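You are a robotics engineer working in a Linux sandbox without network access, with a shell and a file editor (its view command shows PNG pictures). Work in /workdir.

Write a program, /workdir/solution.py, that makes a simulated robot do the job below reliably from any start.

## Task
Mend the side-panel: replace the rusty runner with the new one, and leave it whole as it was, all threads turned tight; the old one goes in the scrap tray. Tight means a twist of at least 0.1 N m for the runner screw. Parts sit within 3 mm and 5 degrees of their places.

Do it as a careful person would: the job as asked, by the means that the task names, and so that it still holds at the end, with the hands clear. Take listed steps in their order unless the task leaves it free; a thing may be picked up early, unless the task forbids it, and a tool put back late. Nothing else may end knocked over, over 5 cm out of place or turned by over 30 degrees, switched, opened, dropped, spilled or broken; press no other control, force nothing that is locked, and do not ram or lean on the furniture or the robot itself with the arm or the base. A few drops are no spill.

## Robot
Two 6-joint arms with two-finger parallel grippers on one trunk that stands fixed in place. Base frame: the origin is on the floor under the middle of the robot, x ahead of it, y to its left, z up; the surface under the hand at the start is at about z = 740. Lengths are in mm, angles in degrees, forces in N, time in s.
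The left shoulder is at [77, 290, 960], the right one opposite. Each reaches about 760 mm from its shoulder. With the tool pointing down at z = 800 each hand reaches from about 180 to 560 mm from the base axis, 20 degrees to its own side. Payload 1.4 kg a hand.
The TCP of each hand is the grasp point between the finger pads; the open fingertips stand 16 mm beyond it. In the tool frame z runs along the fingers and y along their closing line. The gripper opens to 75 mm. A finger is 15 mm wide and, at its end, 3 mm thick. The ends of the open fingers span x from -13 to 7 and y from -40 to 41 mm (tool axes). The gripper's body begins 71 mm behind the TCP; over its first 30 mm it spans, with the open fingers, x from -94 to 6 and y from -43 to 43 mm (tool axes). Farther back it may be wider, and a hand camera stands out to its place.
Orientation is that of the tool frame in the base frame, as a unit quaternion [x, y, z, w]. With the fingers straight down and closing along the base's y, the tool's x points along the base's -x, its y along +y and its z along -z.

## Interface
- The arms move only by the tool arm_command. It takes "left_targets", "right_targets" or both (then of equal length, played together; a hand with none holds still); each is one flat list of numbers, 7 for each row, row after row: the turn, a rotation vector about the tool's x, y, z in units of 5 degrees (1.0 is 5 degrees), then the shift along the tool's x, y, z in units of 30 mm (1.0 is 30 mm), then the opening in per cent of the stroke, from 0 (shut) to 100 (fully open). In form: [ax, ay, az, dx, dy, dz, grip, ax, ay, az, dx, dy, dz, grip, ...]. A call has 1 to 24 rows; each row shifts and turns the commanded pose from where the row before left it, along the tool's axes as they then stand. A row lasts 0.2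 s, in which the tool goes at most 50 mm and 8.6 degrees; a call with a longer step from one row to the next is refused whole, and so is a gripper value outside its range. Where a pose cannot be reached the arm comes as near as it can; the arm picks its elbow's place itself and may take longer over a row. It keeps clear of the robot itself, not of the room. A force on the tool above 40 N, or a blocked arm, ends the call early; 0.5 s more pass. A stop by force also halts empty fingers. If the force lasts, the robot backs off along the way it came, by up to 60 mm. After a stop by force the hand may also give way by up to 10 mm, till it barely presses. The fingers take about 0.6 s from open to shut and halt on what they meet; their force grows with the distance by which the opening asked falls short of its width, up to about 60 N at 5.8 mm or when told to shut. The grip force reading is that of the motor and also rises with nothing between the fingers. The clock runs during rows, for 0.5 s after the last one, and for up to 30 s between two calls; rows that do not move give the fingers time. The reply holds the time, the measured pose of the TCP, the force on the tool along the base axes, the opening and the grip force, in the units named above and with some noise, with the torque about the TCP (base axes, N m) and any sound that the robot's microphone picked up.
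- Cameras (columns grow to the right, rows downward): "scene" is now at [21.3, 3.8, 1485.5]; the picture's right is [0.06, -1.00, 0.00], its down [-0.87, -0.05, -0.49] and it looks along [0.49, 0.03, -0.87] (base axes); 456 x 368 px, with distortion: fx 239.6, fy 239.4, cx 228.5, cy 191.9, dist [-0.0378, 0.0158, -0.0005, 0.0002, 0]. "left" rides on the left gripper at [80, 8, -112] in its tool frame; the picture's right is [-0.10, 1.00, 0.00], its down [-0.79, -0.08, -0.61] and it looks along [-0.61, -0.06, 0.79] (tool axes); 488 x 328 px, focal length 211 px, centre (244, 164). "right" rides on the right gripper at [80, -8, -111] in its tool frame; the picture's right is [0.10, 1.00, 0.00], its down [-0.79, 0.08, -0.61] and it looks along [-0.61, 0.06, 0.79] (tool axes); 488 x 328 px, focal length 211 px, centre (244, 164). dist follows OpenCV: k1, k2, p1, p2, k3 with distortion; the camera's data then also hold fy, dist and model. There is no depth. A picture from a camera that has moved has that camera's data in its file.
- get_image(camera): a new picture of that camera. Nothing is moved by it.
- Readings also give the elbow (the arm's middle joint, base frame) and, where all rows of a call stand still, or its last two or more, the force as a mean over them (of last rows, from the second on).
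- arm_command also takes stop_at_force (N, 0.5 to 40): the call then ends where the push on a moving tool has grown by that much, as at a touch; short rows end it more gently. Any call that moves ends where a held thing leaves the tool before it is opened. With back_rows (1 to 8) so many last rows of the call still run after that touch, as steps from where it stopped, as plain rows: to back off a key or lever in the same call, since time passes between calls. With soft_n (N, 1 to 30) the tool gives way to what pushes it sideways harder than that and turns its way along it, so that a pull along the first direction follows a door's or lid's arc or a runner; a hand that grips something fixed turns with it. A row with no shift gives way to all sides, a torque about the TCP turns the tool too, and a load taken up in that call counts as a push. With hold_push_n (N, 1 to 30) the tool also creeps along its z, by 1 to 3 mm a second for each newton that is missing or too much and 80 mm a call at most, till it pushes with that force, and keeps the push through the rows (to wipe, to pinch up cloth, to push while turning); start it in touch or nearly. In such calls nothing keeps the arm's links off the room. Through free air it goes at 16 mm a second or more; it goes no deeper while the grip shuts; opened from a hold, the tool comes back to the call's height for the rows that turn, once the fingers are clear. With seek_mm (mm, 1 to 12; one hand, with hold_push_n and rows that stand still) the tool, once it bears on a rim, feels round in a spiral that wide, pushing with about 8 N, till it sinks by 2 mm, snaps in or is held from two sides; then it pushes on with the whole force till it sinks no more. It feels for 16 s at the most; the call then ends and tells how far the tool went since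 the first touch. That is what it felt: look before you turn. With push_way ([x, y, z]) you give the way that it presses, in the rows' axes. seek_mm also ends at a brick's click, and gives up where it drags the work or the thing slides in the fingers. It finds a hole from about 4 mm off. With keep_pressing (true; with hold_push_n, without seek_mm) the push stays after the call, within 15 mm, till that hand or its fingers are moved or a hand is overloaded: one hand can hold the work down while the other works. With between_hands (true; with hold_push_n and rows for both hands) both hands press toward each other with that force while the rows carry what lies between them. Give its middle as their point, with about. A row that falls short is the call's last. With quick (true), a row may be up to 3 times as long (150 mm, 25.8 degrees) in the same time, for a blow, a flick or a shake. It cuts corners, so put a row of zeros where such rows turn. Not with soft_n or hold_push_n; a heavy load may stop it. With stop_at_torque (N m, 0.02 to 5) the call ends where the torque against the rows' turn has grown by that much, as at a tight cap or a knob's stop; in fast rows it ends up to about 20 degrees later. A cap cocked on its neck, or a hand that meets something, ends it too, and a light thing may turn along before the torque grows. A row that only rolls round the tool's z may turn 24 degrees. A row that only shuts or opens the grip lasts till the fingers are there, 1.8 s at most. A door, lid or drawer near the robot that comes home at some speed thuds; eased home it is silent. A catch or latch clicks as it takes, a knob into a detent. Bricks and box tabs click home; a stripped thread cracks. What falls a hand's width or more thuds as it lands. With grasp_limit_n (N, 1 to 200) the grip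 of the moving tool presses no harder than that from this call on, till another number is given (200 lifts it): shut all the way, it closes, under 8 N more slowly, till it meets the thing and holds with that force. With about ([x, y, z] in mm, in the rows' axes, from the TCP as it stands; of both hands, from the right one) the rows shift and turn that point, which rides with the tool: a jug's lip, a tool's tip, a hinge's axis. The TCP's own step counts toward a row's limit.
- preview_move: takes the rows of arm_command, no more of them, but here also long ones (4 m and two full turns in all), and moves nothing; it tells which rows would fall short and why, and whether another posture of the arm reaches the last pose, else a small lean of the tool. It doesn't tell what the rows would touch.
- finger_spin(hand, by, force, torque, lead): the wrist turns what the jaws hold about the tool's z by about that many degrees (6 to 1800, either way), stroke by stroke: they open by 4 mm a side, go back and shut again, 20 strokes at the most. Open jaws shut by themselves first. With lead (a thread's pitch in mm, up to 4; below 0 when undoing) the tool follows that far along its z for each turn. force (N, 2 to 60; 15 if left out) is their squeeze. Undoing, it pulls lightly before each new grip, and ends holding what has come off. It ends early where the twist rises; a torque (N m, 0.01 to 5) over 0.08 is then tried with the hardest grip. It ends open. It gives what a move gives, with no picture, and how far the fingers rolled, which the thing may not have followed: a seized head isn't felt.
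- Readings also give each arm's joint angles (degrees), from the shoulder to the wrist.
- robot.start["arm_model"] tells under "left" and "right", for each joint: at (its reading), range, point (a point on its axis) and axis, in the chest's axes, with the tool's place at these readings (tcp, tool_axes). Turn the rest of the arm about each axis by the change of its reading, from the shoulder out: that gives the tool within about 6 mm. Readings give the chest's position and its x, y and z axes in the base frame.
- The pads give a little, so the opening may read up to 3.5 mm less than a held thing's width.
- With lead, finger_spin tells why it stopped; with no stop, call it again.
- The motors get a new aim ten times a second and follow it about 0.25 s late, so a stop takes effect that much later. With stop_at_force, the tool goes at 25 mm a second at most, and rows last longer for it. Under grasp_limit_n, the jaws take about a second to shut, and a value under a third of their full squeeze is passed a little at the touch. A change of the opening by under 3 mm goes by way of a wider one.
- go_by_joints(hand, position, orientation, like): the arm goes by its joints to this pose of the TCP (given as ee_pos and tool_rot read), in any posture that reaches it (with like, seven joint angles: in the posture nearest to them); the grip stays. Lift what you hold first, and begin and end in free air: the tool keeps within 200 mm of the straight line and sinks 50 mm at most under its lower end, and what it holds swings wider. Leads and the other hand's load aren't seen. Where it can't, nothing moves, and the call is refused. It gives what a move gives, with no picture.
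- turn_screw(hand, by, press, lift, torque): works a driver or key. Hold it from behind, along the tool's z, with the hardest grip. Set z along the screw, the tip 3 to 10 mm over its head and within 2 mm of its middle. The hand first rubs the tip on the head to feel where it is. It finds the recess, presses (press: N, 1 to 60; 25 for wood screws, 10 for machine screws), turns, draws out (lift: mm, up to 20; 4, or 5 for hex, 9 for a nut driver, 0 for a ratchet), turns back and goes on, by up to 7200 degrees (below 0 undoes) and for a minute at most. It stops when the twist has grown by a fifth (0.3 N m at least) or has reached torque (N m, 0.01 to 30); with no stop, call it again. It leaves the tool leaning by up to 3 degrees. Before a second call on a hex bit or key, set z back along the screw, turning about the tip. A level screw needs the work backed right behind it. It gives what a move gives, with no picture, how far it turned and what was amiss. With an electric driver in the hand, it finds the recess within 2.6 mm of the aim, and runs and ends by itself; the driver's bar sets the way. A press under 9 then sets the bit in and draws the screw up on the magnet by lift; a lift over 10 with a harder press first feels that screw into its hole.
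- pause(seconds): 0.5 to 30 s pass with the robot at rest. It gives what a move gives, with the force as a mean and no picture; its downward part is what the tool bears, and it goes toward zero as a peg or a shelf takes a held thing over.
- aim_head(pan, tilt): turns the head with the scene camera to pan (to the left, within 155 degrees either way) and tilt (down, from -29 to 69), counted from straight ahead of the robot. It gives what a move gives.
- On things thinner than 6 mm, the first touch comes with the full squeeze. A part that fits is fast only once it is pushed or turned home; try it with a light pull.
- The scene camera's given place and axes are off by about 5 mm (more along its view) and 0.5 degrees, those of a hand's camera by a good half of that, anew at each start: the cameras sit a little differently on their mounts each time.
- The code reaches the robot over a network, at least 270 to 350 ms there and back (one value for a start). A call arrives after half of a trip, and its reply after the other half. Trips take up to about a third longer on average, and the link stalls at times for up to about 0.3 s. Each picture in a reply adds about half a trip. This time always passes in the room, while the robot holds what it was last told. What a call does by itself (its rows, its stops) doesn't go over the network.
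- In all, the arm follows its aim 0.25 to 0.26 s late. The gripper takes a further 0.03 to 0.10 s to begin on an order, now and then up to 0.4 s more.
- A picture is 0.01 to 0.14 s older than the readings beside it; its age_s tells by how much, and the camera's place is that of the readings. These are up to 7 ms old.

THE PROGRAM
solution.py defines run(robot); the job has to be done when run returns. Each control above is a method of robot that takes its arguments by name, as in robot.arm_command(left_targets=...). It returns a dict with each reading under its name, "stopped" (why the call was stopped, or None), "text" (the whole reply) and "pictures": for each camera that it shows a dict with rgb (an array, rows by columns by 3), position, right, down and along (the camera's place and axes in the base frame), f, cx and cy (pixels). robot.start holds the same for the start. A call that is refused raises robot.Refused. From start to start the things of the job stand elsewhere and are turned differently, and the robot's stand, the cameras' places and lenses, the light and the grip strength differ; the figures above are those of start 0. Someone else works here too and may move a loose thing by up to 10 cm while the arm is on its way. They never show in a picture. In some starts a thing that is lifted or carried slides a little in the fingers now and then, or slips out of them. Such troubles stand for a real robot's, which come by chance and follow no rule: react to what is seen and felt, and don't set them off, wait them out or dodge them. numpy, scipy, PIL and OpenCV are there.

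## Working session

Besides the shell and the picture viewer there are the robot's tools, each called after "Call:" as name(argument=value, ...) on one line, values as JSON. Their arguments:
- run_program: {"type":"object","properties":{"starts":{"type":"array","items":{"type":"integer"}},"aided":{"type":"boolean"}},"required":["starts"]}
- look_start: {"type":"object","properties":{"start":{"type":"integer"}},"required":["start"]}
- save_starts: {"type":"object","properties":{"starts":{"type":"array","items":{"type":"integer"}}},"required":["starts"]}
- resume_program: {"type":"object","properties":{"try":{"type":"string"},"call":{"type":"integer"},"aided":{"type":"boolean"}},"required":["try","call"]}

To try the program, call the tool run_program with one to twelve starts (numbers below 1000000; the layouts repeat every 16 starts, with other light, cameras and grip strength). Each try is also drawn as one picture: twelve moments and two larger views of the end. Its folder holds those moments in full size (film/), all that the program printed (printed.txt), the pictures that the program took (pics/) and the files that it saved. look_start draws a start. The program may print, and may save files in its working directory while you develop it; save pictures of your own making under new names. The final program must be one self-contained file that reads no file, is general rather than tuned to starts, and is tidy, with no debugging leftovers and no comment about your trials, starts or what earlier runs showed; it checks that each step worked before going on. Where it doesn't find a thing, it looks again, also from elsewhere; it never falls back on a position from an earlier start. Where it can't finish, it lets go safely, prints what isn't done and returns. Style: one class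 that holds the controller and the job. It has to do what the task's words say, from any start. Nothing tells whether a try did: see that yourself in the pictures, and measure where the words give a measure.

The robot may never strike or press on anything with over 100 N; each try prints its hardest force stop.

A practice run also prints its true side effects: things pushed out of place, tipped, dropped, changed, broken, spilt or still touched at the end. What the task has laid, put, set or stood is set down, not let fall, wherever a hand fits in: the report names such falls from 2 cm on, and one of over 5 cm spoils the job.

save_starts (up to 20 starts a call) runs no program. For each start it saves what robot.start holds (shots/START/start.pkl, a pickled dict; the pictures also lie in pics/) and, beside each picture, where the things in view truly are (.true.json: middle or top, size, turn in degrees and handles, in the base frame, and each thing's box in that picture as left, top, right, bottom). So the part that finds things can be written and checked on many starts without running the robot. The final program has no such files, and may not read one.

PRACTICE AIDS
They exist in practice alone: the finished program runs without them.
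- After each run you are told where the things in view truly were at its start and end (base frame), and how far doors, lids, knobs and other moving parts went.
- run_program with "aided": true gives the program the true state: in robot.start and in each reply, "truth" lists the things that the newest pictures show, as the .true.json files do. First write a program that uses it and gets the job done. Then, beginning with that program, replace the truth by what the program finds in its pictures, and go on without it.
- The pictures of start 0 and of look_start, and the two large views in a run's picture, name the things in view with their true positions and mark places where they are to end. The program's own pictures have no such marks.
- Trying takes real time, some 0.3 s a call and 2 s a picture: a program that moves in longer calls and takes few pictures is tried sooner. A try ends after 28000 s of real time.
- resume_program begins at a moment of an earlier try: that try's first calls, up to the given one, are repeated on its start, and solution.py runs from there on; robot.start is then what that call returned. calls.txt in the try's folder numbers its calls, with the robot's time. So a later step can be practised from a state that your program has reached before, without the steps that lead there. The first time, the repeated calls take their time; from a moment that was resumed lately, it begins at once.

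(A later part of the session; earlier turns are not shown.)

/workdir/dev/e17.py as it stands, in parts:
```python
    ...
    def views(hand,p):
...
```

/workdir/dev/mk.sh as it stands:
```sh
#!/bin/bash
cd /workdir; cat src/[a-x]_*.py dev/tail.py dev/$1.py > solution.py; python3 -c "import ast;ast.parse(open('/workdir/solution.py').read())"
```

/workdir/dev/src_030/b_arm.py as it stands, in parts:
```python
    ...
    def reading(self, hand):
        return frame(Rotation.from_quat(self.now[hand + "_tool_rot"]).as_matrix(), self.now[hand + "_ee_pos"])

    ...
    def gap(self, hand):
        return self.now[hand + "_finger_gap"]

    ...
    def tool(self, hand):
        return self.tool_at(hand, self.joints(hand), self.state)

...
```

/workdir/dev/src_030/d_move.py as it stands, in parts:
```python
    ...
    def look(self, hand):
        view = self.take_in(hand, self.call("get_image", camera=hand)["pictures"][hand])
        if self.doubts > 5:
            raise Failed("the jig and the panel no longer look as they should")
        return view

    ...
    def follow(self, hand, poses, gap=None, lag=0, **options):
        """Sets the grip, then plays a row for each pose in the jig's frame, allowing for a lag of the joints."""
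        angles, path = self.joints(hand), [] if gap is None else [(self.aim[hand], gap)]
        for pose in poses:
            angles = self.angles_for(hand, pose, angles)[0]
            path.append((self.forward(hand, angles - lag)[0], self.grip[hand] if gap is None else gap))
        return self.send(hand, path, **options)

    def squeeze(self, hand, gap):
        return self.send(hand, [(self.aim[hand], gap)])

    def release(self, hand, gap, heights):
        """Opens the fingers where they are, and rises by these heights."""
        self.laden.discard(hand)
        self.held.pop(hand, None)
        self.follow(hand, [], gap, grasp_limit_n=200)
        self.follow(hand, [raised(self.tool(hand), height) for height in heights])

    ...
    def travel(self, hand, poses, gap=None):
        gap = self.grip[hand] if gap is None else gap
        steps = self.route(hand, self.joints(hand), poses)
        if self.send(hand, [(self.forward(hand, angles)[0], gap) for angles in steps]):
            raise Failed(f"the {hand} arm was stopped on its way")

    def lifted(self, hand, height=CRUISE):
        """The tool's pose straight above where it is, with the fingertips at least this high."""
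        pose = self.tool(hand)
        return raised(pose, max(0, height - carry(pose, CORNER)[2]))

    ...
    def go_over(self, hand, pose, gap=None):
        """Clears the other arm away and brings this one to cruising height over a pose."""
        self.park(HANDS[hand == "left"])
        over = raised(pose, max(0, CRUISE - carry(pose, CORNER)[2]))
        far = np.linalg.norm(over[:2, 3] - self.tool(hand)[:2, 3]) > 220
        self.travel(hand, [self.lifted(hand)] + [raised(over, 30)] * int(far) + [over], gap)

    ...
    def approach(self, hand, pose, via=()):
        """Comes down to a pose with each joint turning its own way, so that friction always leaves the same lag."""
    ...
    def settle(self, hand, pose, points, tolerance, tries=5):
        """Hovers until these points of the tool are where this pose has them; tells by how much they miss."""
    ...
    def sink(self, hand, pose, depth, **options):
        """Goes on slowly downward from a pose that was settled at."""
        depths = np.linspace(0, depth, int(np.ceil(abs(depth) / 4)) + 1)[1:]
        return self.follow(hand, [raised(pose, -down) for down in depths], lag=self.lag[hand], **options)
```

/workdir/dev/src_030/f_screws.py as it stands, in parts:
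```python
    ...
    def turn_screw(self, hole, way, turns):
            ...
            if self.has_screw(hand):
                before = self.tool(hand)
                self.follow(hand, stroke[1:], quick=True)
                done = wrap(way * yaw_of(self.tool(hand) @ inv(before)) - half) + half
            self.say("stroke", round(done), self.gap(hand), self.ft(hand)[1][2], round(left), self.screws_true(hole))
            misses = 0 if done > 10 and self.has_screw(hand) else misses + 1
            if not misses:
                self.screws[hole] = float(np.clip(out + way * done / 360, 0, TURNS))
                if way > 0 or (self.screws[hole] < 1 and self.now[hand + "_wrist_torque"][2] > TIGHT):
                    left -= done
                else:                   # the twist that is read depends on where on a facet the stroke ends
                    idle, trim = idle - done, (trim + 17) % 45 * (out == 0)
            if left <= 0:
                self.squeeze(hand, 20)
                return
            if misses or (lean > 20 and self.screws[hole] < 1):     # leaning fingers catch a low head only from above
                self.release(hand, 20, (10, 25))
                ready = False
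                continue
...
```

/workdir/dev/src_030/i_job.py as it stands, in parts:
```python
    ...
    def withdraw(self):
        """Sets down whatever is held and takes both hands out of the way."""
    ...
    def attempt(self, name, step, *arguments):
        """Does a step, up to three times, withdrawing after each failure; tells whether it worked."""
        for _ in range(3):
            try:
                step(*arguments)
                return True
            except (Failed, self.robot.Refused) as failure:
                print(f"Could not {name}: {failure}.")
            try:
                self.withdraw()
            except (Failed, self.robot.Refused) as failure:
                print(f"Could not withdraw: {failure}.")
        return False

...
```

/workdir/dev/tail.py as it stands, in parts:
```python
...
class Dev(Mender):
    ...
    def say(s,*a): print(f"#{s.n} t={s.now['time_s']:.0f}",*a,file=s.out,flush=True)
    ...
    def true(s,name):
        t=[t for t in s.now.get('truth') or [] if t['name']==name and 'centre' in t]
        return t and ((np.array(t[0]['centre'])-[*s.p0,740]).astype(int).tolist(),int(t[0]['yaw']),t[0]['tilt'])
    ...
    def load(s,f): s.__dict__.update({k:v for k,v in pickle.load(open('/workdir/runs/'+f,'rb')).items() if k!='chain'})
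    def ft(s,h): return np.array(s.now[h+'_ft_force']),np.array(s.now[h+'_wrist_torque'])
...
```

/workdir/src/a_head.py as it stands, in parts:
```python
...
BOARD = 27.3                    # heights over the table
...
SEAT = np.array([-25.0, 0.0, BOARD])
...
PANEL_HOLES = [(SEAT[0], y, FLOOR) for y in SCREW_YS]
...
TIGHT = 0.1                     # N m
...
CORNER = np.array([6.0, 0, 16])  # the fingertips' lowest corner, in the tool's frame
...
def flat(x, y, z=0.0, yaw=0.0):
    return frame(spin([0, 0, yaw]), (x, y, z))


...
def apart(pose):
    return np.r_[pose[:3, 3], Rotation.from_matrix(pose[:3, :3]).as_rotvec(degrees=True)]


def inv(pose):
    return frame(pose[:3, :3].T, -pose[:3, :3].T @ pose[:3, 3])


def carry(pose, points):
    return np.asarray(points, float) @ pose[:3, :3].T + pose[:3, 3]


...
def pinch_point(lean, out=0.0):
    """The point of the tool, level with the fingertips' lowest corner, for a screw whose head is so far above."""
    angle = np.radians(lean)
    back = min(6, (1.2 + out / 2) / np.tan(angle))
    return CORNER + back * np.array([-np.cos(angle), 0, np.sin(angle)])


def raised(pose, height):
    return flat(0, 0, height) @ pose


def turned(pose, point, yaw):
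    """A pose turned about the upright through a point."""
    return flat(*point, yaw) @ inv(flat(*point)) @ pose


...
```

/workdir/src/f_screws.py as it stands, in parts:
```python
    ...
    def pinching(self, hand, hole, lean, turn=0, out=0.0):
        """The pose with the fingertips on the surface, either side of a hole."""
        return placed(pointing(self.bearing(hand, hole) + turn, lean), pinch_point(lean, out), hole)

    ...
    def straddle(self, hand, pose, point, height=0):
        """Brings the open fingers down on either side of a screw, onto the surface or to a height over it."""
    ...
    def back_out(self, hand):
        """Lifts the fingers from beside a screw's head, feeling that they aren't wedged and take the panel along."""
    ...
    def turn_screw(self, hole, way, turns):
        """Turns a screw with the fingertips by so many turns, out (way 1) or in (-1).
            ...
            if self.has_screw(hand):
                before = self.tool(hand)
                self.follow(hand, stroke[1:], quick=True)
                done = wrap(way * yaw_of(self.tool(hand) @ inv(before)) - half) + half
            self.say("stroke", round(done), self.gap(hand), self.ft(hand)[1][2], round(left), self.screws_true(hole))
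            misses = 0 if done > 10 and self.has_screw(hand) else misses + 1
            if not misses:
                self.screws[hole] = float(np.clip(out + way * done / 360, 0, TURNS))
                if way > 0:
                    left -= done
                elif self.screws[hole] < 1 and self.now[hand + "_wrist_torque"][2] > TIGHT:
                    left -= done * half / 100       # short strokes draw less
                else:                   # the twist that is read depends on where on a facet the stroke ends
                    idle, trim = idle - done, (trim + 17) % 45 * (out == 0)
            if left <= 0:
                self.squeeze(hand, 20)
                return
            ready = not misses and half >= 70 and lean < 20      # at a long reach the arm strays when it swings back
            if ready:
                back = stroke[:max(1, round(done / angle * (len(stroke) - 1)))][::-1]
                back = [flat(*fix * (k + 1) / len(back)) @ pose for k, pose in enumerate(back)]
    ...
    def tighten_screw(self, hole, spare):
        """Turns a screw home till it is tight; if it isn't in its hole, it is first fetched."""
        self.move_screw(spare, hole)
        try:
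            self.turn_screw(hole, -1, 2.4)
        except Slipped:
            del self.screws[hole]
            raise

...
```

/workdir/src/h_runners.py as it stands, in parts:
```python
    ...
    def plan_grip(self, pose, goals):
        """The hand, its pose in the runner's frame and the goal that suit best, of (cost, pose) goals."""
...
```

```bash
cd /workdir; python3 - <<'EOF'
def sub(a,b):
    global s
    assert s.count(a)==1,a
    s=s.replace(a,b)
p='src/f_screws.py'; s=open(p).read()
sub('''                if way > 0:
                    left -= done
                elif self.screws[hole] < 1 and self.now[hand + "_wrist_torque"][2] > TIGHT:
                    left -= done * half / 100       # short strokes draw less
''','''                if way > 0 or (self.screws[hole] < 1 and self.now[hand + "_wrist_torque"][2] > TIGHT):
                    left -= done
''')
sub("self.turn_screw(hole, -1, 2.4)","self.turn_screw(hole, -1, 3.8)")
open(p,'w').write(s)
p='src/h_runners.py'; s=open(p).read()
s=s.rstrip('\n')+'''

    def reseat_panel(self):
        """Rocks the panel by its runner, pressing down, so that an end that lies on the jig's rim drops back in."""
        hand, grip, seat = self.plan_grip(flat(*SEAT), [(0, flat(*SEAT))])
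        self.go_over(hand, seat @ grip, 64)
        self.approach(hand, raised(seat @ grip, 26))
        self.sink(hand, raised(seat @ grip, 26), 20)
        self.follow(hand, [], 0, grasp_limit_n=200)
        pose = self.tool(hand)
        self.say("rocking", self.gap(hand), apart(pose @ inv(grip)), self.true("oak side-panel"))
        rocking = [flat(20 * np.cos(angle), 25 * np.sin(angle), -12) @ pose for angle in np.linspace(0, 4 * np.pi, 20)]
        self.follow(hand, rocking + [raised(pose, -6)] * 2)
        self.say("rocked", self.gap(hand), self.ft(hand), self.true("oak side-panel"))
        self.release(hand, self.gap(hand) + 16, (8, 20, 40, 60))
        self.doubts = 0
'''
open(p,'w').write(s)
p='src/i_job.py'; s=open(p).read()
sub('''                self.withdraw()
            except''','''                self.withdraw()
                if self.doubts > 2 and self.on_panel:
                    self.reseat_panel()
            except''')
sub("Could not withdraw:","Could not start afresh:")
open(p,'w').write(s)
p='dev/tail.py'; s=open(p).read()
sub(">2300",">4500")
open(p,'w').write(s)
EOF
ls runs/030_start109/keep*; grep -n "STAGE tighten" runs/030_start109/out.txt runs/030_start141/out.txt
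cat > dev/e23.py <<'EOF'
RESUME='030_start109/KEEPFILE'
def lift(m,hand,hole,dx,dy):
    pose=m.pinching(hand,hole,14); m.straddle(hand,pose,pinch_point(14)); m.squeeze(hand,0)
    m.follow(hand,[raised(pose,h) for h in (10,20,30,36,36)]); m.say('lifted',m.true('oak side-panel'),m.gap(hand),m.ft(hand))
    m.follow(hand,[flat(dx,dy,36)@pose]*3+[flat(dx,dy,h)@pose for h in (25,15,10,10)])
    m.release(hand,20,(10,25,40)); m.say('left',m.true('oak side-panel'))
def wedge(m,hand,hole,dx,turn,twist):
    pose=flat(dx,0)@m.pinching(hand,hole,14,turn)
    m.go_over(hand,pose,0); m.approach(hand,raised(pose,22)); m.look(hand); m.settle(hand,raised(pose,15),pinch_point(14),1.2); m.sink(hand,raised(pose,15),20)
    m.follow(hand,[turned(raised(pose,-5),carry(pose,CORNER),twist)]*3,20)
    m.say('wedged?',m.gap(hand),m.ft(hand),carry(m.tool(hand),CORNER)-hole)
    m.back_out(hand); m.travel(hand,[m.lifted(hand)]); m.say('after',m.true('oak side-panel'))
def job(m):
    V=[v for v in pickle.load(open('/workdir/runs/030_start109/views.pkl','rb')) if v['n']<434]; m.state=V[-1]['state']
    hand='right'; hole=PANEL_HOLES[0]; m.screws[hole]=0.0
    m.aim[hand]=m.reading(hand); m.grip[hand]=0
    m.back_out(hand); m.travel(hand,[m.lifted(hand)]); m.say('after',m.true('oak side-panel'))
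    for dx,turn,twist in ((-13,20,0),(-13,-10,30),(13,-30,0),(-13,70,-30),(13,70,30)):
        wedge(m,hand,hole,dx,turn,twist)
        if m.true('oak side-panel') and m.true('oak side-panel')[2]: m.reseat_panel()
    for dx,dy in ((0,-15),(15,0),(-15,-15)):
        lift(m,hand,hole,dx,dy); m.look(hand); m.withdraw(); m.reseat_panel(); m.say('reseated',m.true('oak side-panel')); m.look(hand)
    m.withdraw()
EOF
```

```text
runs/030_start109/keep114.pkl
runs/030_start109/keep17.pkl
runs/030_start109/keep192.pkl
runs/030_start109/keep214.pkl
runs/030_start109/keep236.pkl
runs/030_start109/keep257.pkl
runs/030_start109/keep278.pkl
runs/030_start109/keep321.pkl
runs/030_start109/keep343.pkl
runs/030_start109/keep367.pkl
runs/030_start109/keep390.pkl
runs/030_start109/keep499.pkl
runs/030_start109/keep58.pkl
runs/030_start109/out.txt:293:#390 t=807 === STAGE tighten the first screw
runs/030_start141/out.txt:309:#407 t=846 === STAGE tighten the first screw
runs/030_start141/out.txt:351:#470 t=989 === STAGE tighten the second screw
runs/030_start141/out.txt:404:#545 t=1143 === STAGE tighten the third screw
```

```bash
cd /workdir; sed -i 's/KEEPFILE/keep390.pkl/' dev/e23.py; dev/mk.sh e23
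```

```text
(no output)
```

Call:
resume_program(try="030_start109", call=434, aided=true)

```text
start 109: the program ran to its end; ended at 1208 s after 138 calls; force stops 0; side effects: none; picture: runs/032_start109/film.png
truly, at the start (base frame, mm): runner middle [611.0, -330.0, 746.0], turned -4.0 degrees; rusty runner middle [515.0, -70.0, 773.0], turned -90.0 degrees; scrap tray top [522.0, 280.0, 744.0], turned 7.0 degrees; oak side-panel middle [540.0, -70.0, 766.0], turned -90.0 degrees; cross screwdriver middle [547.0, -458.0, 755.0], turned -35.0 degrees; scrap tray middle [522.0, 280.0, 754.0], turned 7.0 degrees
truly, at the end (base frame, mm): runner middle [515.0, -74.0, 779.0], turned -90.0 degrees; runner screw middle [515.0, -64.0, 777.0], turned -44.0 degrees; rusty runner middle [532.0, 279.0, 750.0], turned 6.0 degrees; scrap tray top [522.0, 280.0, 744.0], turned 7.0 degrees; cross screwdriver middle [547.0, -458.0, 755.0], turned -35.0 degrees; scrap tray middle [522.0, 280.0, 754.0], turned 7.0 degrees; left side arm middle [355.0, 741.0, 765.0], turned 156.0 degrees
truly, parts that move: electric cross screwdriver shaft turns from 0 (shut) to 360 (open) degrees: -0 at the start, -0 to -0 on the way, -0 at the end; way bar (green end pushed in: it drives in; red: o slides from -5 (shut) to 5 (open) mm: -5 at the start, -5 to -5 on the way, -5 at the end
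real s 317
```

```bash
cd /workdir; grep -v "lag\|settled" runs/032_start109/out.txt | cut -c1-200
```

```text
#0 t=915 mount left 0
#0 t=915 mount right 7
#392 t=918    out 4.0 12 1.9 (array([-0.5, -0.3, -0.4]), array([ 0.03, -0.03, -0.02]))
#393 t=919    out 4.0 20 7.4 (array([ 0.6,  0.6, -1.4]), array([-0.02, -0.04, -0.02]))
#394 t=920    out 4.0 28 16.2 (array([-1.3, -1.5, -1.1]), array([-0.02, -0.04, -0.03]))
#395 t=922 after ([0, 0, 26], -90, 0)
#402 t=937 wedged? 19.9 (array([-0.7, -0.8,  0.9]), array([-0.03, -0.01, -0.02])) [-9.95 -0.57  1.77]
#404 t=940    out 15 12 1.0 (array([ 0.1,  0.3, -0.7]), array([ 0.  , -0.03, -0.02]))
#405 t=941    out 15 20 8.2 (array([ 0.5, -0.7, -0.1]), array([ 0.01,  0.02, -0.05]))
#406 t=942    out 15 28 16.2 (array([-1.2,  0. , -0.3]), array([ 0.01, -0.02, -0.04]))
#407 t=943 after ([0, 0, 26], -90, 0)
#414 t=959 wedged? 19.9 (array([-1.1, -0.5,  1.3]), array([ 0.01, -0.02, -0.04])) [-10.14   1.25  -0.71]
#416 t=962    out 15 12 1.1 (array([ 1.1, -0.7, -1. ]), array([ 0.  , -0.05,  0.  ]))
#417 t=963    out 15 20 7.9 (array([ 0. , -0.6, -1.8]), array([-0.03, -0.01, -0.03]))
#418 t=964    out 15 28 15.6 (array([-0.2, -0.6, -0.9]), array([-0.05, -0.01, -0.03]))
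#419 t=966 after ([0, 0, 26], -90, 0)
#425 t=979 wedged? 19.7 (array([-1.7, -0.9,  6.1]), array([ 0.04, -0.03,  0.  ])) [ 6.81 -2.08  6.55]
#427 t=982    out 15 12 3.3 (array([-2.2, -0.5,  0.1]), array([0.01, 0.03, 0.  ]))
#428 t=983    out 15 20 6.7 (array([-0.6, -0.2, -0.7]), array([ 0.01, -0.01, -0.01]))
#429 t=984    out 15 28 17.6 (array([-2. , -2.1,  0.8]), array([-0.02, -0.03,  0.  ]))
#430 t=985 after ([0, 0, 26], -90, 0)
#436 t=1005 wedged? 5.5 (array([ 1.6, -1.2,  4.4]), array([0.22, 0.22, 0.62])) [-14.35  -3.95  -0.75]
#438 t=1012    out 9.5 12 1.3 (array([ 1.2,  0. , -2.3]), array([0.04, 0.04, 0.11]))
#439 t=1014    out 9.5 20 1.8 (array([ 0.7,  0.6, -6.3]), array([ 0.03, -0.03,  0.14]))
#442 t=1023    out 13 12 2.2 (array([ 1. ,  1.3, -4.5]), array([-0.01, -0.01, -0.12]))
#445 t=1028    out 13 12 3.7 (array([ 1.5,  0.4, -0.2]), array([ 0.01, -0.04,  0.03]))
#446 t=1029    out 13 20 9.9 (array([ 0.6,  0.3, -1.1]), array([0.01, 0.  , 0.01]))
#447 t=1031    out 13 28 16.5 (array([-2.2,  0.4, -0.6]), array([ 0.04, -0.04, -0.03]))
#448 t=1032 after ([0, 0, 26], -90, 0)
#454 t=1050 wedged? 19.7 (array([-3.9, -1.8,  1.5]), array([ 0.04,  0.  , -0.09])) [ 6.34 -6.03  1.32]
#456 t=1053    out 15 12 2.8 (array([-0.5, -0.3, -0.8]), array([ 0.  , -0.04,  0.  ]))
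#457 t=1054    out 15 20 7.6 (array([ 0. , -0.7, -0.2]), array([ 0.01, -0.03,  0.01]))
#458 t=1056    out 15 28 15.2 (array([-0.7, -0.3, -0.2]), array([-0.03, -0.02,  0.01]))
#459 t=1057 after ([0, 0, 26], -90, 0)
#466 t=1072 MOVED oak side-panel [540.0, -70.0, 766.0] [540.0, -70.0, 770.0]
#466 t=1072 lifted ([0, 0, 30], -90, 2) 9.2 (array([ 1. ,  0.8, -6.7]), array([-0.03, -0.09,  0.  ]))
#467 t=1074 MOVED oak side-panel [540.0, -70.0, 770.0] [540.0, -70.0, 766.0]
#469 t=1077 left ([0, 0, 26], -90, 0)
#470 t=1077 WITHDRAW None
#473 t=1084 plan (1.8, 'right')
#477 t=1094 rocking 44.1 [-25.54  -0.77  31.5   -0.1    0.44   0.27] ([0, 0, 26], -90, 0)
#478 t=1100 rocked 44.1 (array([-2.3, -0.8,  3.4]), array([ 0.24, -0.59, -0.16])) ([0, 0, 26], -90, 0)
#480 t=1103 reseated ([0, 0, 26], -90, 0)
#488 t=1118 lifted ([0, 0, 27], -90, 1) 9.2 (array([ 2.3,  0.2, -6.4]), array([-0.1 ,  0.02,  0.02]))
#489 t=1120 MOVED oak side-panel [540.0, -70.0, 767.0] [542.0, -70.0, 773.0]
#491 t=1123 left ([2, 0, 33], -89, 2)
#492 t=1123 look r 367/880 w2 False [ -3.3  -2.  -10.4]
#492 t=1123 WITHDRAW None
#495 t=1131 plan (1.8, 'right')
#499 t=1142 rocking 44.3 [-23.52   0.01  34.15  -0.22  -0.05   0.23] ([2, 0, 33], -89, 2)
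#500 t=1148 rocked 44.1 (array([2.7, 0.7, 4.1]), array([0.08, 0.39, 0.06])) ([2, 0, 33], -89, 3)
#502 t=1150 reseated ([2, 0, 33], -89, 3)
#506 t=1157 look r 325/838 w2 False [-3.4 -0.1 -8.7]
#510 t=1168 MOVED oak side-panel [542.0, -70.0, 773.0] [539.0, -71.0, 774.0]
#510 t=1168 lifted ([-1, -1, 34], -90, 3) 9.2 (array([ 0.8,  0.5, -6.1]), array([-0.05, -0.09, -0.09]))
#513 t=1173 left ([-2, -3, 33], -91, 3)
#514 t=1173 look r 405/911 w0.7 True [  2.7   0.7 -10.3]
#514 t=1173 WITHDRAW None
#517 t=1180 plan (1.8, 'right')
#521 t=1192 rocking 44.1 [-23.93  -0.46  30.21   0.03  -0.23   0.19] ([-2, -3, 33], -91, 3)
#522 t=1197 rocked 44.1 (array([4.1, 1. , 2. ]), array([0.02, 0.54, 0.05])) ([0, -4, 32], -90, 2)
#524 t=1200 reseated ([0, -4, 32], -90, 2)
#525 t=1200 WITHDRAW None
#528 t=1208 PRINT real s 317
```

```bash
cd /workdir; python3 - <<'EOF'
def sub(a,b):
    global s
    assert s.count(a)==1,a
    s=s.replace(a,b)
p='src/h_runners.py'; s=open(p).read()
a=s.index("        rocking = ["); b=s.index("        self.release(hand, self.gap(hand) + 16, (8, 20, 40, 60))\n        self.doubts")
s=s[:a]+'''        at = np.zeros(2)
        for goal in [(x, y) for y in (-50, 50) for x in (0, -35, 35, 0)] + [(0, 0)]:
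            way = np.linspace(at, goal, int(np.linalg.norm(goal - at) / 7) + 2)[1:]
            self.follow(hand, [flat(x, y, -8) @ pose for x, y in way])
            at = way[-1]
            self.say("rocked", at, apart(self.tool(hand) @ inv(grip)), self.ft(hand)[0], self.true("oak side-panel"))
'''+s[b:]
open(p,'w').write(s)
p='dev/e23.py'; s=open(p).read()
a=s.index("    for dx,turn,twist"); b=s.index("    for dx,dy")
s=s[:a]+s[b:]
sub("((0,-15),(15,0),(-15,-15))","((15,0),(-15,-15),(0,-30))")
sub("(10,20,30,36,36)","(10,20,30,42,42)"); sub("dy,36)","dy,42)")
sub("m.look(hand)\n    m.withdraw()","m.look(hand)\n        if m.true('oak side-panel')[2]: break\n    m.withdraw()")
open(p,'w').write(s)
EOF
dev/mk.sh e23
```

```text
(no output)
```

Call:
resume_program(try="030_start109", call=434, aided=true)

```text
start 109: the program ran to its end; ended at 1126 s after 99 calls; force stops 1, the hardest at 43 N; side effects: none; picture: runs/033_start109/film.png
truly, at the start (base frame, mm): runner middle [611.0, -330.0, 746.0], turned -4.0 degrees; rusty runner middle [515.0, -70.0, 773.0], turned -90.0 degrees; scrap tray top [522.0, 280.0, 744.0], turned 7.0 degrees; oak side-panel middle [540.0, -70.0, 766.0], turned -90.0 degrees; cross screwdriver middle [547.0, -458.0, 755.0], turned -35.0 degrees; scrap tray middle [522.0, 280.0, 754.0], turned 7.0 degrees
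truly, at the end (base frame, mm): runner middle [515.0, -69.0, 773.0], turned -90.0 degrees; runner screw middle [515.0, -60.0, 771.0], turned -44.0 degrees; rusty runner middle [532.0, 279.0, 750.0], turned 6.0 degrees; scrap tray top [522.0, 280.0, 744.0], turned 7.0 degrees; cross screwdriver middle [547.0, -458.0, 755.0], turned -35.0 degrees; scrap tray middle [522.0, 280.0, 754.0], turned 7.0 degrees; left side arm middle [355.0, 741.0, 765.0], turned 156.0 degrees
real s 279
```

```bash
cd /workdir; grep -v "lag\|settled" runs/033_start109/out.txt | cut -c1-200
```

```text
#0 t=915 mount left 0
#0 t=915 mount right 7
#392 t=918    out 4.0 12 1.7 (array([-0.7, -0.4, -0.3]), array([ 0.03, -0.03, -0.02]))
#393 t=919    out 4.0 20 7.6 (array([ 0.6,  0.6, -1.5]), array([-0.02, -0.04, -0.02]))
#394 t=920    out 4.0 28 17.0 (array([-1. , -1.5, -1. ]), array([-0.02, -0.03, -0.03]))
#395 t=922 after ([0, 0, 26], -90, 0)
#402 t=934 MOVED oak side-panel [540.0, -70.0, 766.0] [540.0, -70.0, 769.0]
#402 t=934 lifted ([0, 0, 29], -90, 1) 9.0 (array([ 2.1,  0.3, -8.4]), array([-0.09, -0.05,  0.05]))
#403 t=936 MOVED oak side-panel [540.0, -70.0, 769.0] [542.0, -72.0, 773.0]
#405 t=939 left ([2, -2, 33], -89, 3)
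#406 t=939 look r 335/875 w2 False [ -3.9  -0.6 -11.5]
#406 t=939 WITHDRAW None
#409 t=948 plan (1.8, 'right')
#413 t=958 rocking 44.3 [-23.21   0.34  34.64  -0.15  -0.4    0.21] ([2, -2, 33], -89, 2)
#414 t=961 rocked [  0. -50.] [-22.06  -3.61  34.58   6.66  -1.01   1.26] [4.2 8.1 2.1] ([1, -2, 33], -89, 2)
#415 t=963 MOVED runner [516.0, -72.0, 780.0] [513.0, -83.0, 783.0]
#415 t=963 MOVED oak side-panel [541.0, -72.0, 773.0] [538.0, -84.0, 778.0]
#415 t=963 rocked [-35. -50.] [-27.94 -14.35  37.72   7.07  -6.15   1.07] [6.7 6.6 2.4] ([-2, -14, 38], -90, 6)
#416 t=966 MOVED oak side-panel [538.0, -84.0, 778.0] [542.0, -91.0, 779.0]
#416 t=966 rocked [ 35. -50.] [-20.64 -22.37  42.64   3.46   5.2    0.58] [-11.4   0.6   4.5] ([2, -21, 39], -90, 6)
#417 t=968 rocked [  0. -50.] [-23.57 -22.57  40.68   5.47  -0.03   0.92] [0.5 2.8 4.7] ([0, -22, 38], -90, 1)
#418 t=972 MOVED runner [515.0, -92.0, 786.0] [515.0, -69.0, 773.0]
#418 t=972 MOVED oak side-panel [540.0, -92.0, 778.0] [540.0, -70.0, 766.0]
#418 t=972 rocked [ 0. 50.] [-26.5    6.25  31.75  -7.09   1.16  -0.15] [ -7.8 -11.3   3.2] ([0, 0, 26], -90, 0)
#419 t=974 MOVED oak side-panel [540.0, -70.0, 766.0] [539.0, -70.0, 770.0]
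#419 t=974 rocked [-35.  50.] [-28.75   7.87  35.15  -5.51  -4.55  -0.51] [ 9.3 -6.3  4.6] ([-1, 0, 30], -90, 4)
#420 t=977 MOVED oak side-panel [539.0, -70.0, 770.0] [540.0, -70.0, 766.0]
#420 t=977 rocked [35. 50.] [-22.12   6.8   32.71  -9.35   3.31  -0.14] [-3.2 -3.9  7. ] ([0, 0, 26], -90, 0)
#421 t=979 rocked [ 0. 50.] [-33.64   2.49  25.08  -9.12   2.9   -0.2 ] [ 4.7 -3.9  4.9] ([0, 0, 26], -90, 0)
#422 t=982 rocked [0. 0.] [-23.85   2.31  31.16  -0.65  -0.33  -0.27] [2.8 1.9 2.2] ([0, 0, 26], -90, 0)
#424 t=985 reseated ([0, 0, 26], -90, 0)
#433 t=1003 MOVED oak side-panel [540.0, -70.0, 766.0] [540.0, -70.0, 771.0]
#433 t=1003 lifted ([0, 0, 31], -90, 2) 9.0 (array([ 2.2,  0.6, -6.4]), array([-0.03, -0.06,  0.06]))
#434 t=1006 MOVED oak side-panel [540.0, -70.0, 771.0] [538.0, -74.0, 773.0]
#436 t=1009 left ([-2, -4, 33], -91, 3)
#437 t=1009 look r 407/905 w0.7 True [  2.7   1.1 -10.8]
#437 t=1009 WITHDRAW None
#440 t=1016 plan (1.8, 'right')
#444 t=1028 rocking 44.1 [-24.16  -0.47  31.39   0.11   0.34   0.13] ([-2, -4, 33], -91, 3)
#445 t=1030 MOVED runner [513.0, -73.0, 780.0] [515.0, -84.0, 780.0]
#445 t=1030 MOVED oak side-panel [538.0, -74.0, 773.0] [540.0, -84.0, 772.0]
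#445 t=1030 rocked [  0. -50.] [-20.85 -14.84  31.62   6.43  -0.65   1.44] [1.8 4.4 0.2] ([0, -14, 32], -90, 2)
#446 t=1032 STOPPED stopped in row 5 (right hand): the held thing left the tool; the commanded pose is now the measured one
#446 t=1032 rocked [-35. -50.] [-44.1  -34.46  24.51   2.84   1.02   0.6 ] [-3.1 -2.3  0.8] ([0, -15, 32], -90, 2)
#447 t=1035 MOVED oak side-panel [540.0, -85.0, 772.0] [541.0, -85.0, 777.0]
#447 t=1035 rocked [ 35. -50.] [-39.78 -38.11  30.38   0.73  10.13   0.42] [-12.3  -0.5   2.1] ([1, -15, 37], -90, 5)
#448 t=1037 MOVED oak side-panel [541.0, -85.0, 777.0] [540.0, -85.0, 772.0]
#448 t=1037 rocked [  0. -50.] [-42.19 -37.46  24.42   1.87   4.51   0.74] [-2.4  3.2  3.1] ([0, -15, 32], -90, 2)
#449 t=1041 MOVED runner [515.0, -85.0, 780.0] [515.0, -69.0, 773.0]
#449 t=1041 MOVED oak side-panel [540.0, -85.0, 772.0] [540.0, -70.0, 766.0]
#449 t=1041 rocked [ 0. 50.] [-45.6  -14.51  16.47 -11.19   6.46  -0.21] [ -7.9 -12.9  -1.1] ([0, 0, 26], -90, 0)
#450 t=1043 rocked [-35.  50.] [-45.94 -13.8   17.74 -10.73  -0.29  -1.02] [ 4.6 -8.7  2.9] ([0, 0, 26], -90, 0)
#451 t=1046 rocked [35. 50.] [-37.71 -12.5   19.5  -12.73   7.65  -1.7 ] [-25.  -16.   12.2] ([0, 0, 26], -90, 0)
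#452 t=1047 STOPPED stopped in row 2 (right hand): the force on the tool passed its limit at 43 N (the readings are from after the
#452 t=1047 rocked [ 0. 50.] [-42.99 -19.05  16.54 -14.9    8.66  -1.08] [-2.2 -0.8  4.4] ([0, 0, 26], -90, 0)
#453 t=1050 rocked [0. 0.] [-43.35 -18.74  17.25  -4.97   3.88  -0.46] [-1.5 -0.7  1.3] ([0, 0, 26], -90, 0)
#455 t=1053 reseated ([0, 0, 26], -90, 0)
#463 t=1069 MOVED oak side-panel [540.0, -70.0, 766.0] [540.0, -70.0, 770.0]
#463 t=1069 lifted ([0, 0, 30], -90, 2) 9.0 (array([ 3.7,  1.6, -7.5]), array([-0.13, -0.03,  0.09]))
#464 t=1071 MOVED oak side-panel [540.0, -70.0, 770.0] [540.0, -70.0, 767.0]
#466 t=1074 left ([0, 0, 26], -90, 0)
#467 t=1074 WITHDRAW None
#470 t=1081 plan (1.8, 'right')
#474 t=1092 rocking 44.1 [-25.09   0.71  30.95   0.05  -0.13   0.14] ([0, 0, 26], -90, 0)
#475 t=1094 rocked [  0. -50.] [-23.5   -3.19  29.81   7.75  -0.8    0.21] [2.2 8.4 3.2] ([0, 0, 26], -90, 0)
#476 t=1096 MOVED oak side-panel [540.0, -70.0, 766.0] [539.0, -70.0, 771.0]
#476 t=1096 rocked [-35. -50.] [-27.25  -2.61  32.59  10.09  -6.61   0.55] [ 8.2  7.5 -0.8] ([-1, 0, 31], -90, 5)
#477 t=1100 rocked [ 35. -50.] [-21.47  -4.23  34.01   7.07   5.01   0.34] [-11.8   3.7   1.5] ([1, 0, 30], -90, 4)
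#478 t=1102 MOVED oak side-panel [541.0, -70.0, 770.0] [540.0, -70.0, 767.0]
#478 t=1102 rocked [  0. -50.] [-23.67  -3.27  29.49   9.25  -0.36   0.5 ] [4.1 8.2 2.1] ([0, 0, 27], -90, 1)
#479 t=1106 rocked [ 0. 50.] [-26.47   5.31  30.88  -5.84   1.24  -0.75] [ -4.8 -10.3   3.1] ([0, 0, 26], -90, 0)
#480 t=1108 MOVED oak side-panel [540.0, -70.0, 766.0] [539.0, -70.0, 770.0]
#480 t=1108 rocked [-35.  50.] [-28.59   6.72  34.06  -4.89  -4.1   -1.3 ] [ 8.2 -7.3  6.2] ([-1, 0, 30], -90, 4)
#481 t=1111 MOVED oak side-panel [539.0, -70.0, 770.0] [540.0, -70.0, 766.0]
#481 t=1111 rocked [35. 50.] [-14.27   9.71  39.55  -8.04   2.01  -0.94] [-5.6 -5.7  5.6] ([0, 0, 26], -90, 0)
#482 t=1113 rocked [ 0. 50.] [-39.67  -2.32  19.09  -9.25   4.21  -0.85] [ 4.2 -6.7  4.7] ([0, 0, 26], -90, 0)
#483 t=1115 rocked [0. 0.] [-24.06   0.81  30.62  -0.78  -0.57  -1.23] [1.3 0.9 3.9] ([0, 0, 26], -90, 0)
#485 t=1118 reseated ([0, 0, 26], -90, 0)
#486 t=1118 WITHDRAW None
#489 t=1126 PRINT real s 279
```

```bash
cd /workdir; python3 - <<'EOF'
def sub(a,b):
    global s
    assert s.count(a)==1,a
    s=s.replace(a,b)
p='src/h_runners.py'; s=open(p).read()
a=s.index("    def reseat_panel")
s=s[:a]+'''    def reseat_panel(self):
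        """Slides the panel to and fro by its runner, so that an end that lies on the jig's rim drops back in."""
        hand, grip, seat = self.plan_grip(flat(*SEAT), [(0, flat(*SEAT))])
        self.go_over(hand, seat @ grip, 64)
        self.approach(hand, raised(seat @ grip, 26))
        self.sink(hand, raised(seat @ grip, 26), 20)
        self.follow(hand, [], 0, grasp_limit_n=200)
        stations = [(0, 0), (0, -42), (6, 42), (-6, -42), (-6, 42), (6, -42), (0, 0)]
        for start, end in zip(stations, stations[1:]):
            if self.follow(hand, [flat(x, y, -2) @ seat @ grip for x, y in np.linspace(start, end, 12)]):
                break
            self.say("rocked", end, apart(self.tool(hand) @ inv(grip)), self.ft(hand)[0], self.true("oak side-panel"))
        self.release(hand, self.gap(hand) + 16, (8, 20, 40, 60))
        self.doubts = 0
'''
open(p,'w').write(s)
EOF
sed -i 's/((15,0),(-15,-15),(0,-30))/((15,0),(-15,-15),(22,-10),(-22,0))/' dev/e23.py; dev/mk.sh e23
```

```text
(no output)
```

Call:
resume_program(try="030_start109", call=434, aided=true)

```text
start 109: the program ran to its end; ended at 1054 s after 62 calls; force stops 0; side effects: none; picture: runs/034_start109/film.png
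truly, at the start (base frame, mm): runner middle [611.0, -330.0, 746.0], turned -4.0 degrees; rusty runner middle [515.0, -70.0, 773.0], turned -90.0 degrees; scrap tray top [522.0, 280.0, 744.0], turned 7.0 degrees; oak side-panel middle [540.0, -70.0, 766.0], turned -90.0 degrees; cross screwdriver middle [547.0, -458.0, 755.0], turned -35.0 degrees; scrap tray middle [522.0, 280.0, 754.0], turned 7.0 degrees
truly, at the end (base frame, mm): runner middle [514.0, -107.0, 781.0], turned -90.0 degrees; runner screw middle [514.0, -98.0, 779.0], turned -44.0 degrees; rusty runner middle [532.0, 279.0, 750.0], turned 6.0 degrees; scrap tray top [522.0, 280.0, 744.0], turned 7.0 degrees; cross screwdriver middle [547.0, -458.0, 755.0], turned -35.0 degrees; scrap tray middle [522.0, 280.0, 754.0], turned 7.0 degrees; left side arm middle [355.0, 741.0, 765.0], turned 156.0 degrees
real s 136
```

```bash
cd /workdir; grep -v "lag\|settled\|MOVED" runs/034_start109/out.txt | cut -c1-200
```

```text
#0 t=915 mount left 0
#0 t=915 mount right 7
#392 t=918    out 4.0 12 1.8 (array([-0.6, -0.4, -0.4]), array([ 0.03, -0.03, -0.02]))
#393 t=919    out 4.0 20 7.7 (array([ 0.5,  0.6, -1.4]), array([-0.02, -0.04, -0.02]))
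#394 t=920    out 4.0 28 16.8 (array([ 0.2, -1.1, -1.2]), array([-0.02, -0.02, -0.03]))
#395 t=922 after ([0, 0, 26], -90, 0)
#402 t=934 lifted ([0, 0, 29], -90, 1) 9.2 (array([ 3.1,  0.4, -8.2]), array([ 0.01, -0.07,  0.09]))
#405 t=939 left ([1, -1, 33], -89, 2)
#406 t=939 look r 359/873 w2 False [ -2.5  -1.  -10.7]
#406 t=939 WITHDRAW None
#409 t=948 plan (1.8, 'right')
#414 t=963 rocked (0, -42) [-22.18  -3.47  34.52   5.75  -0.87   1.03] [3.4 6.6 2.3] ([1, -2, 33], -89, 2)
#415 t=966 rocked (6, 42) [-25.46   6.21  35.71  -5.48   1.82   0.4 ] [-7.8 -9.3  4.3] ([1, 0, 33], -90, 3)
#416 t=969 rocked (-6, -42) [-24.69 -15.54  34.69   4.34  -1.29   0.16] [2.9 4.7 4.1] ([0, -16, 33], -90, 3)
#417 t=972 rocked (-6, 42) [-26.83   6.27  29.31  -4.6   -0.12  -0.38] [-5.2 -9.3  0.9] ([0, 0, 26], -90, 0)
#418 t=976 rocked (6, -42) [-23.08  -2.09  28.5    5.24   0.     0.68] [2.8 8.3 0.6] ([0, 0, 26], -90, 0)
#419 t=979 rocked (0, 0) [-25.83   2.91  28.61   1.96   0.07   0.89] [-3.  -2.8  0.7] ([0, 0, 26], -90, 0)
#421 t=982 reseated ([0, 0, 26], -90, 0)
#429 t=998 lifted ([0, 0, 28], -90, 1) 9.2 (array([ 3.4,  1. , -8.1]), array([-0.09, -0.03,  0.08]))
#432 t=1003 left ([-2, -3, 33], -91, 3)
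#433 t=1003 look r 401/914 w0.7 True [  3.1   0.  -11.1]
#433 t=1003 WITHDRAW None
#436 t=1011 plan (1.8, 'right')
#441 t=1025 rocked (0, -42) [-23.59 -27.72  24.66   2.33  -0.61   0.75] [0.4 0.9 2.2] ([-2, -3, 33], -91, 3)
#442 t=1029 rocked (6, 42) [-14.13  43.39  30.63   0.72  -1.42   0.54] [-3.3 -2.1  0.2] ([-2, -3, 33], -91, 3)
#443 t=1032 rocked (-6, -42) [-21.72 -17.66  25.21   5.33  -1.97   1.22] [3.5 3.  1.4] ([-1, -37, 34], -90, 3)
#444 t=1035 rocked (-6, 42) [-27.95  45.92  30.87   1.09  -1.04   0.77] [-3.6 -2.2  0.2] ([-1, -37, 34], -90, 3)
#445 t=1039 rocked (6, -42) [-19.49 -19.45  23.65   2.89  -0.32   1.44] [ 1.4  4.5 -0.3] ([-1, -38, 34], -90, 3)
#446 t=1042 rocked (0, 0) [-22.39   2.94  31.42   1.25  -0.9    0.74] [-0.3  0.3 -0.1] ([-1, -38, 34], -90, 3)
#448 t=1045 reseated ([-1, -38, 34], -90, 3)
#449 t=1045 look r 126/320 w2 False [-1.1 -0.9 -1.5]
#449 t=1045 WITHDRAW None
#452 t=1054 PRINT real s 136
```

```bash
cd /workdir; python3 - <<'EOF'
def sub(a,b):
    global s
    assert s.count(a)==1,a
    s=s.replace(a,b)
p='src/h_runners.py'; s=open(p).read()
a=s.index("    def reseat_panel")
s=s[:a]+'''    def reseat_panel(self):
        """Slides the panel to and fro by its runner, so that an end that lies on the jig's rim drops back in."""
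        hand, grip, seat = self.plan_grip(flat(*SEAT), [(0, flat(*SEAT))])
        self.go_over(hand, seat @ grip, 64)
        self.approach(hand, raised(seat @ grip, 26))
        self.sink(hand, raised(seat @ grip, 26), 38)
        self.follow(hand, [], 0, grasp_limit_n=200)
        height = carry(self.tool(hand), CORNER)[2] - BOARD - 6
        stations = [(0, 0), (0, -42), (6, 42), (-6, -42), (-6, 42), (6, -42), (0, 0)]
        for start, end in zip(stations, stations[1:]):
            way = [flat(x, y, height) @ seat @ grip for x, y in np.linspace(start, end, 12)]
            if not 38 < self.gap(hand) < 50 or self.follow(hand, way):
                break
            self.say("rocked", end, self.gap(hand), apart(self.tool(hand) @ inv(grip)), self.ft(hand)[0], self.true("oak side-panel"))
        self.release(hand, self.gap(hand) + 16, (8, 20, 40, 60))
        self.doubts = 0
'''
open(p,'w').write(s)
EOF
dev/mk.sh e23
```

```text
(no output)
```

Call:
resume_program(try="030_start109", call=434, aided=true)

```text
start 109: the program ran to its end; ended at 1054 s after 62 calls; force stops 0; side effects: none; picture: runs/035_start109/film.png
truly, at the start (base frame, mm): runner middle [611.0, -330.0, 746.0], turned -4.0 degrees; rusty runner middle [515.0, -70.0, 773.0], turned -90.0 degrees; scrap tray top [522.0, 280.0, 744.0], turned 7.0 degrees; oak side-panel middle [540.0, -70.0, 766.0], turned -90.0 degrees; cross screwdriver middle [547.0, -458.0, 755.0], turned -35.0 degrees; scrap tray middle [522.0, 280.0, 754.0], turned 7.0 degrees
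truly, at the end (base frame, mm): runner middle [514.0, -81.0, 781.0], turned -91.0 degrees; runner screw middle [514.0, -71.0, 778.0], turned -45.0 degrees; rusty runner middle [532.0, 279.0, 750.0], turned 6.0 degrees; scrap tray top [522.0, 280.0, 744.0], turned 7.0 degrees; cross screwdriver middle [547.0, -458.0, 755.0], turned -35.0 degrees; scrap tray middle [522.0, 280.0, 754.0], turned 7.0 degrees; left side arm middle [355.0, 741.0, 765.0], turned 156.0 degrees
real s 157
```

```bash
cd /workdir; grep -v "lag\|settled\|MOVED" runs/035_start109/out.txt | cut -c1-200
```

```text
#0 t=915 mount left 0
#0 t=915 mount right 7
#392 t=918    out 4.0 12 1.7 (array([-0.6, -0.4, -0.3]), array([ 0.03, -0.03, -0.02]))
#393 t=919    out 4.0 20 7.3 (array([ 0.6,  0.6, -1.5]), array([-0.02, -0.04, -0.02]))
#394 t=920    out 4.0 28 17.3 (array([ 0.4, -1. , -1.1]), array([-0.02, -0.02, -0.03]))
#395 t=922 after ([0, 0, 26], -90, 0)
#402 t=934 lifted ([0, 0, 29], -90, 1) 9.2 (array([ 3.1,  1.1, -7. ]), array([ 0.05, -0.13,  0.05]))
#405 t=939 left ([2, -1, 33], -89, 3)
#406 t=939 look r 345/870 w2 False [ -3.3  -1.1 -10.8]
#406 t=939 WITHDRAW None
#409 t=947 plan (1.8, 'right')
#414 t=963 rocked (0, -42) 44.3 [-22.19  -2.54  34.58   5.97  -1.13   1.11] [3.9 7.  1.7] ([2, -1, 33], -89, 2)
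#415 t=966 rocked (6, 42) 44.3 [-25.43   6.28  35.99  -5.51   1.82   0.44] [-6.  -8.4  3.8] ([1, 0, 33], -90, 3)
#416 t=969 rocked (-6, -42) 44.3 [-24.75 -16.1   34.67   4.23  -1.37   0.19] [3.5 4.9 3.8] ([0, -16, 33], -90, 3)
#417 t=973 rocked (-6, 42) 44.3 [-27.11   6.31  29.71  -4.73  -0.05  -0.25] [-3.3 -8.1  0.2] ([0, 0, 26], -90, 0)
#418 t=976 rocked (6, -42) 44.3 [-23.39  -2.05  28.28   5.14   0.1    0.65] [2.  8.5 0.4] ([0, 0, 26], -90, 0)
#419 t=979 rocked (0, 0) 44.3 [-26.07   3.19  28.78   1.69  -0.     0.84] [-2.6 -2.7 -0.4] ([0, 0, 26], -90, 0)
#421 t=982 reseated ([0, 0, 26], -90, 0)
#429 t=998 lifted ([0, 0, 29], -90, 1) 9.2 (array([ 3.8,  2.4, -7.8]), array([ 0.02, -0.06,  0.06]))
#432 t=1003 left ([-2, -3, 33], -91, 3)
#433 t=1003 look r 398/911 w0.7 True [  2.9   1.  -11.2]
#433 t=1003 WITHDRAW None
#436 t=1010 plan (1.8, 'right')
#441 t=1026 rocked (0, -42) 44.3 [-23.68  -3.49  23.93   6.23  -0.81   0.27] [4.  7.7 1.9] ([-2, -3, 33], -91, 3)
#442 t=1029 rocked (6, 42) 44.1 [-25.53   3.61  24.43  -5.82   1.45  -0.24] [-5.3 -8.5  2.9] ([-2, -4, 33], -91, 2)
#443 t=1032 rocked (-6, -42) 44.3 [-23.82 -10.84  24.87   5.56  -1.74  -0.02] [1.3 4.1 3.6] ([-2, -12, 33], -91, 3)
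#444 t=1036 rocked (-6, 42) 44.1 [-27.39  -1.33  24.32  -6.51  -0.08  -0.85] [ -4.7 -10.    2.5] ([-3, -9, 33], -91, 3)
#445 t=1039 rocked (6, -42) 44.1 [-22.97 -11.31  23.97   4.62   0.16   0.39] [-2.6  3.7  3.3] ([-1, -12, 33], -91, 3)
#446 t=1042 rocked (0, 0) 44.1 [-25.46  -5.72  24.41   0.73   0.15   0.16] [-2.  -4.2  2. ] ([-1, -12, 33], -91, 3)
#448 t=1046 reseated ([-1, -12, 33], -91, 3)
#449 t=1046 look r 196/465 w2 True [ 0.8  8.4 -6.9]
#449 t=1046 WITHDRAW None
#452 t=1054 PRINT real s 157
```

```bash
cd /workdir; python3 - <<'EOF'
def sub(a,b):
    global s
    assert s.count(a)==1,a
    s=s.replace(a,b)
p='src/h_runners.py'; s=open(p).read()
sub("- BOARD - 6\n","- BOARD\n")
sub("[(0, 0), (0, -42), (6, 42), (-6, -42), (-6, 42), (6, -42), (0, 0)]","[(0, 0), (0, -30), (0, 30), (6, -30), (-6, 30), (-6, -30), (6, 30), (0, 0)]")
sub('''            way = [flat(x, y, height) @ seat @ grip for x, y in np.linspace(start, end, 12)]
''','''            way = [flat(x, y, height + 14) @ seat @ grip for x, y in np.linspace(start, end, 10)]    # eases its weight
            way += [raised(way[-1], -down) for down in (8, 16, 22)]
''')
open(p,'w').write(s)
EOF
dev/mk.sh e23
```

```text
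(no output)
```

Call:
resume_program(try="030_start109", call=434, aided=true)

```text
start 109: the program ran to its end; ended at 1070 s after 66 calls; force stops 0; side effects: none; picture: runs/036_start109/film.png
truly, at the start (base frame, mm): runner middle [611.0, -330.0, 746.0], turned -4.0 degrees; rusty runner middle [515.0, -70.0, 773.0], turned -90.0 degrees; scrap tray top [522.0, 280.0, 744.0], turned 7.0 degrees; oak side-panel middle [540.0, -70.0, 766.0], turned -90.0 degrees; cross screwdriver middle [547.0, -458.0, 755.0], turned -35.0 degrees; scrap tray middle [522.0, 280.0, 754.0], turned 7.0 degrees
truly, at the end (base frame, mm): runner middle [512.0, -86.0, 781.0], turned -91.0 degrees; runner screw middle [512.0, -77.0, 779.0], turned -46.0 degrees; rusty runner middle [532.0, 279.0, 750.0], turned 6.0 degrees; scrap tray top [522.0, 280.0, 744.0], turned 7.0 degrees; cross screwdriver middle [547.0, -458.0, 755.0], turned -35.0 degrees; scrap tray middle [522.0, 280.0, 754.0], turned 7.0 degrees; left side arm middle [355.0, 741.0, 765.0], turned 156.0 degrees
real s 276
```

```bash
cd /workdir; grep -v "lag\|settled\|MOVED" runs/036_start109/out.txt | cut -c1-200
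```

```text
#0 t=915 mount left 0
#0 t=915 mount right 7
#392 t=918    out 4.0 12 2.4 (array([-0.7, -0.4, -0.3]), array([ 0.03, -0.03, -0.02]))
#393 t=919    out 4.0 20 7.9 (array([ 0.5,  0.6, -1.4]), array([-0.02, -0.03, -0.02]))
#394 t=920    out 4.0 28 16.3 (array([-0.2, -1.2, -1.1]), array([-0.02, -0.03, -0.03]))
#395 t=922 after ([0, 0, 26], -90, 0)
#403 t=937 lifted ([0, 0, 31], -90, 2) 9.0 (array([ 2.3,  0.7, -7.9]), array([-0.04, -0.05,  0.08]))
#406 t=942 left ([2, -2, 33], -89, 3)
#407 t=942 look r 335/881 w2 False [ -3.8  -0.  -11.9]
#407 t=942 WITHDRAW None
#410 t=950 plan (1.8, 'right')
#415 t=966 rocked (0, -30) 44.3 [-22.04  -2.66  34.08   3.97  -0.91   0.83] [3.1 5.1 3.9] ([2, -2, 33], -89, 2)
#416 t=969 rocked (0, 30) 44.3 [-27.18   6.09  35.89  -3.2    0.92  -0.21] [-2.  -6.3  3.2] ([-1, 0, 33], -91, 2)
#417 t=973 rocked (6, -30) 44.3 [-23.58 -12.23  33.7    2.04   0.63   0.5 ] [-0.9  2.8  4.5] ([0, -12, 32], -90, 2)
#418 t=976 rocked (-6, 30) 44.3 [-27.06   5.93  29.7   -2.72  -0.12   0.12] [-0.3 -5.4  1.3] ([0, 0, 26], -90, 0)
#419 t=980 rocked (-6, -30) 44.3 [-24.28  -0.83  28.67   4.71  -1.26   0.36] [5.1 6.3 1. ] ([0, 0, 26], -90, 0)
#420 t=983 rocked (6, 30) 44.3 [-25.03   5.38  33.45  -3.43   1.58   0.3 ] [-2.7 -5.   3.3] ([1, 0, 28], -90, 2)
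#421 t=987 rocked (0, 0) 44.3 [-24.29   1.58  29.82  -0.72  -0.11   0.02] [2.6 1.8 5.4] ([0, 0, 26], -90, 0)
#423 t=990 reseated ([0, 0, 26], -90, 0)
#432 t=1008 lifted ([0, 0, 30], -90, 1) 9.0 (array([ 1.9,  0.9, -8.5]), array([-0.12,  0.  ,  0.04]))
#435 t=1014 left ([-2, -3, 33], -91, 3)
#436 t=1014 look r 408/910 w0.7 True [  2.8   1.  -11.1]
#436 t=1014 WITHDRAW None
#439 t=1021 plan (1.8, 'right')
#444 t=1037 rocked (0, -30) 44.3 [-23.92 -16.45  22.87   1.45  -0.01   0.15] [1.8 3.2 5.9] ([-2, -19, 33], -91, 3)
#445 t=1041 rocked (0, 30) 44.3 [-26.71  -9.77  23.45  -5.6    1.56  -0.69] [-0.4 -6.9  3. ] ([-3, -18, 33], -91, 3)
#446 t=1044 rocked (6, -30) 44.3 [-24.   -15.83  23.03   1.38   1.01  -0.53] [0.2 2.6 6.1] ([-3, -18, 33], -91, 3)
#447 t=1048 rocked (-6, 30) 44.3 [-27.5   -8.44  23.43  -4.88   0.69  -0.97] [ 0.4 -7.3  4.1] ([-3, -17, 33], -91, 3)
#448 t=1051 rocked (-6, -30) 44.3 [-25.46 -15.4   23.41   2.17  -0.6   -0.74] [3.7 3.4 5.5] ([-4, -18, 33], -92, 3)
#449 t=1055 rocked (6, 30) 44.3 [-26.59 -10.31  23.59  -6.32   2.31  -0.68] [-5.6 -8.2  4.1] ([-3, -19, 33], -91, 3)
#450 t=1058 rocked (0, 0) 44.3 [-26.53 -10.72  23.35  -2.71   0.75  -0.72] [ 1.7 -0.6  5.4] ([-3, -18, 33], -91, 3)
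#452 t=1061 reseated ([-3, -18, 33], -91, 3)
#453 t=1061 look r 174/438 w2 False [ 1.7 14.9 -8.8]
#453 t=1061 WITHDRAW None
#456 t=1070 PRINT real s 276
```

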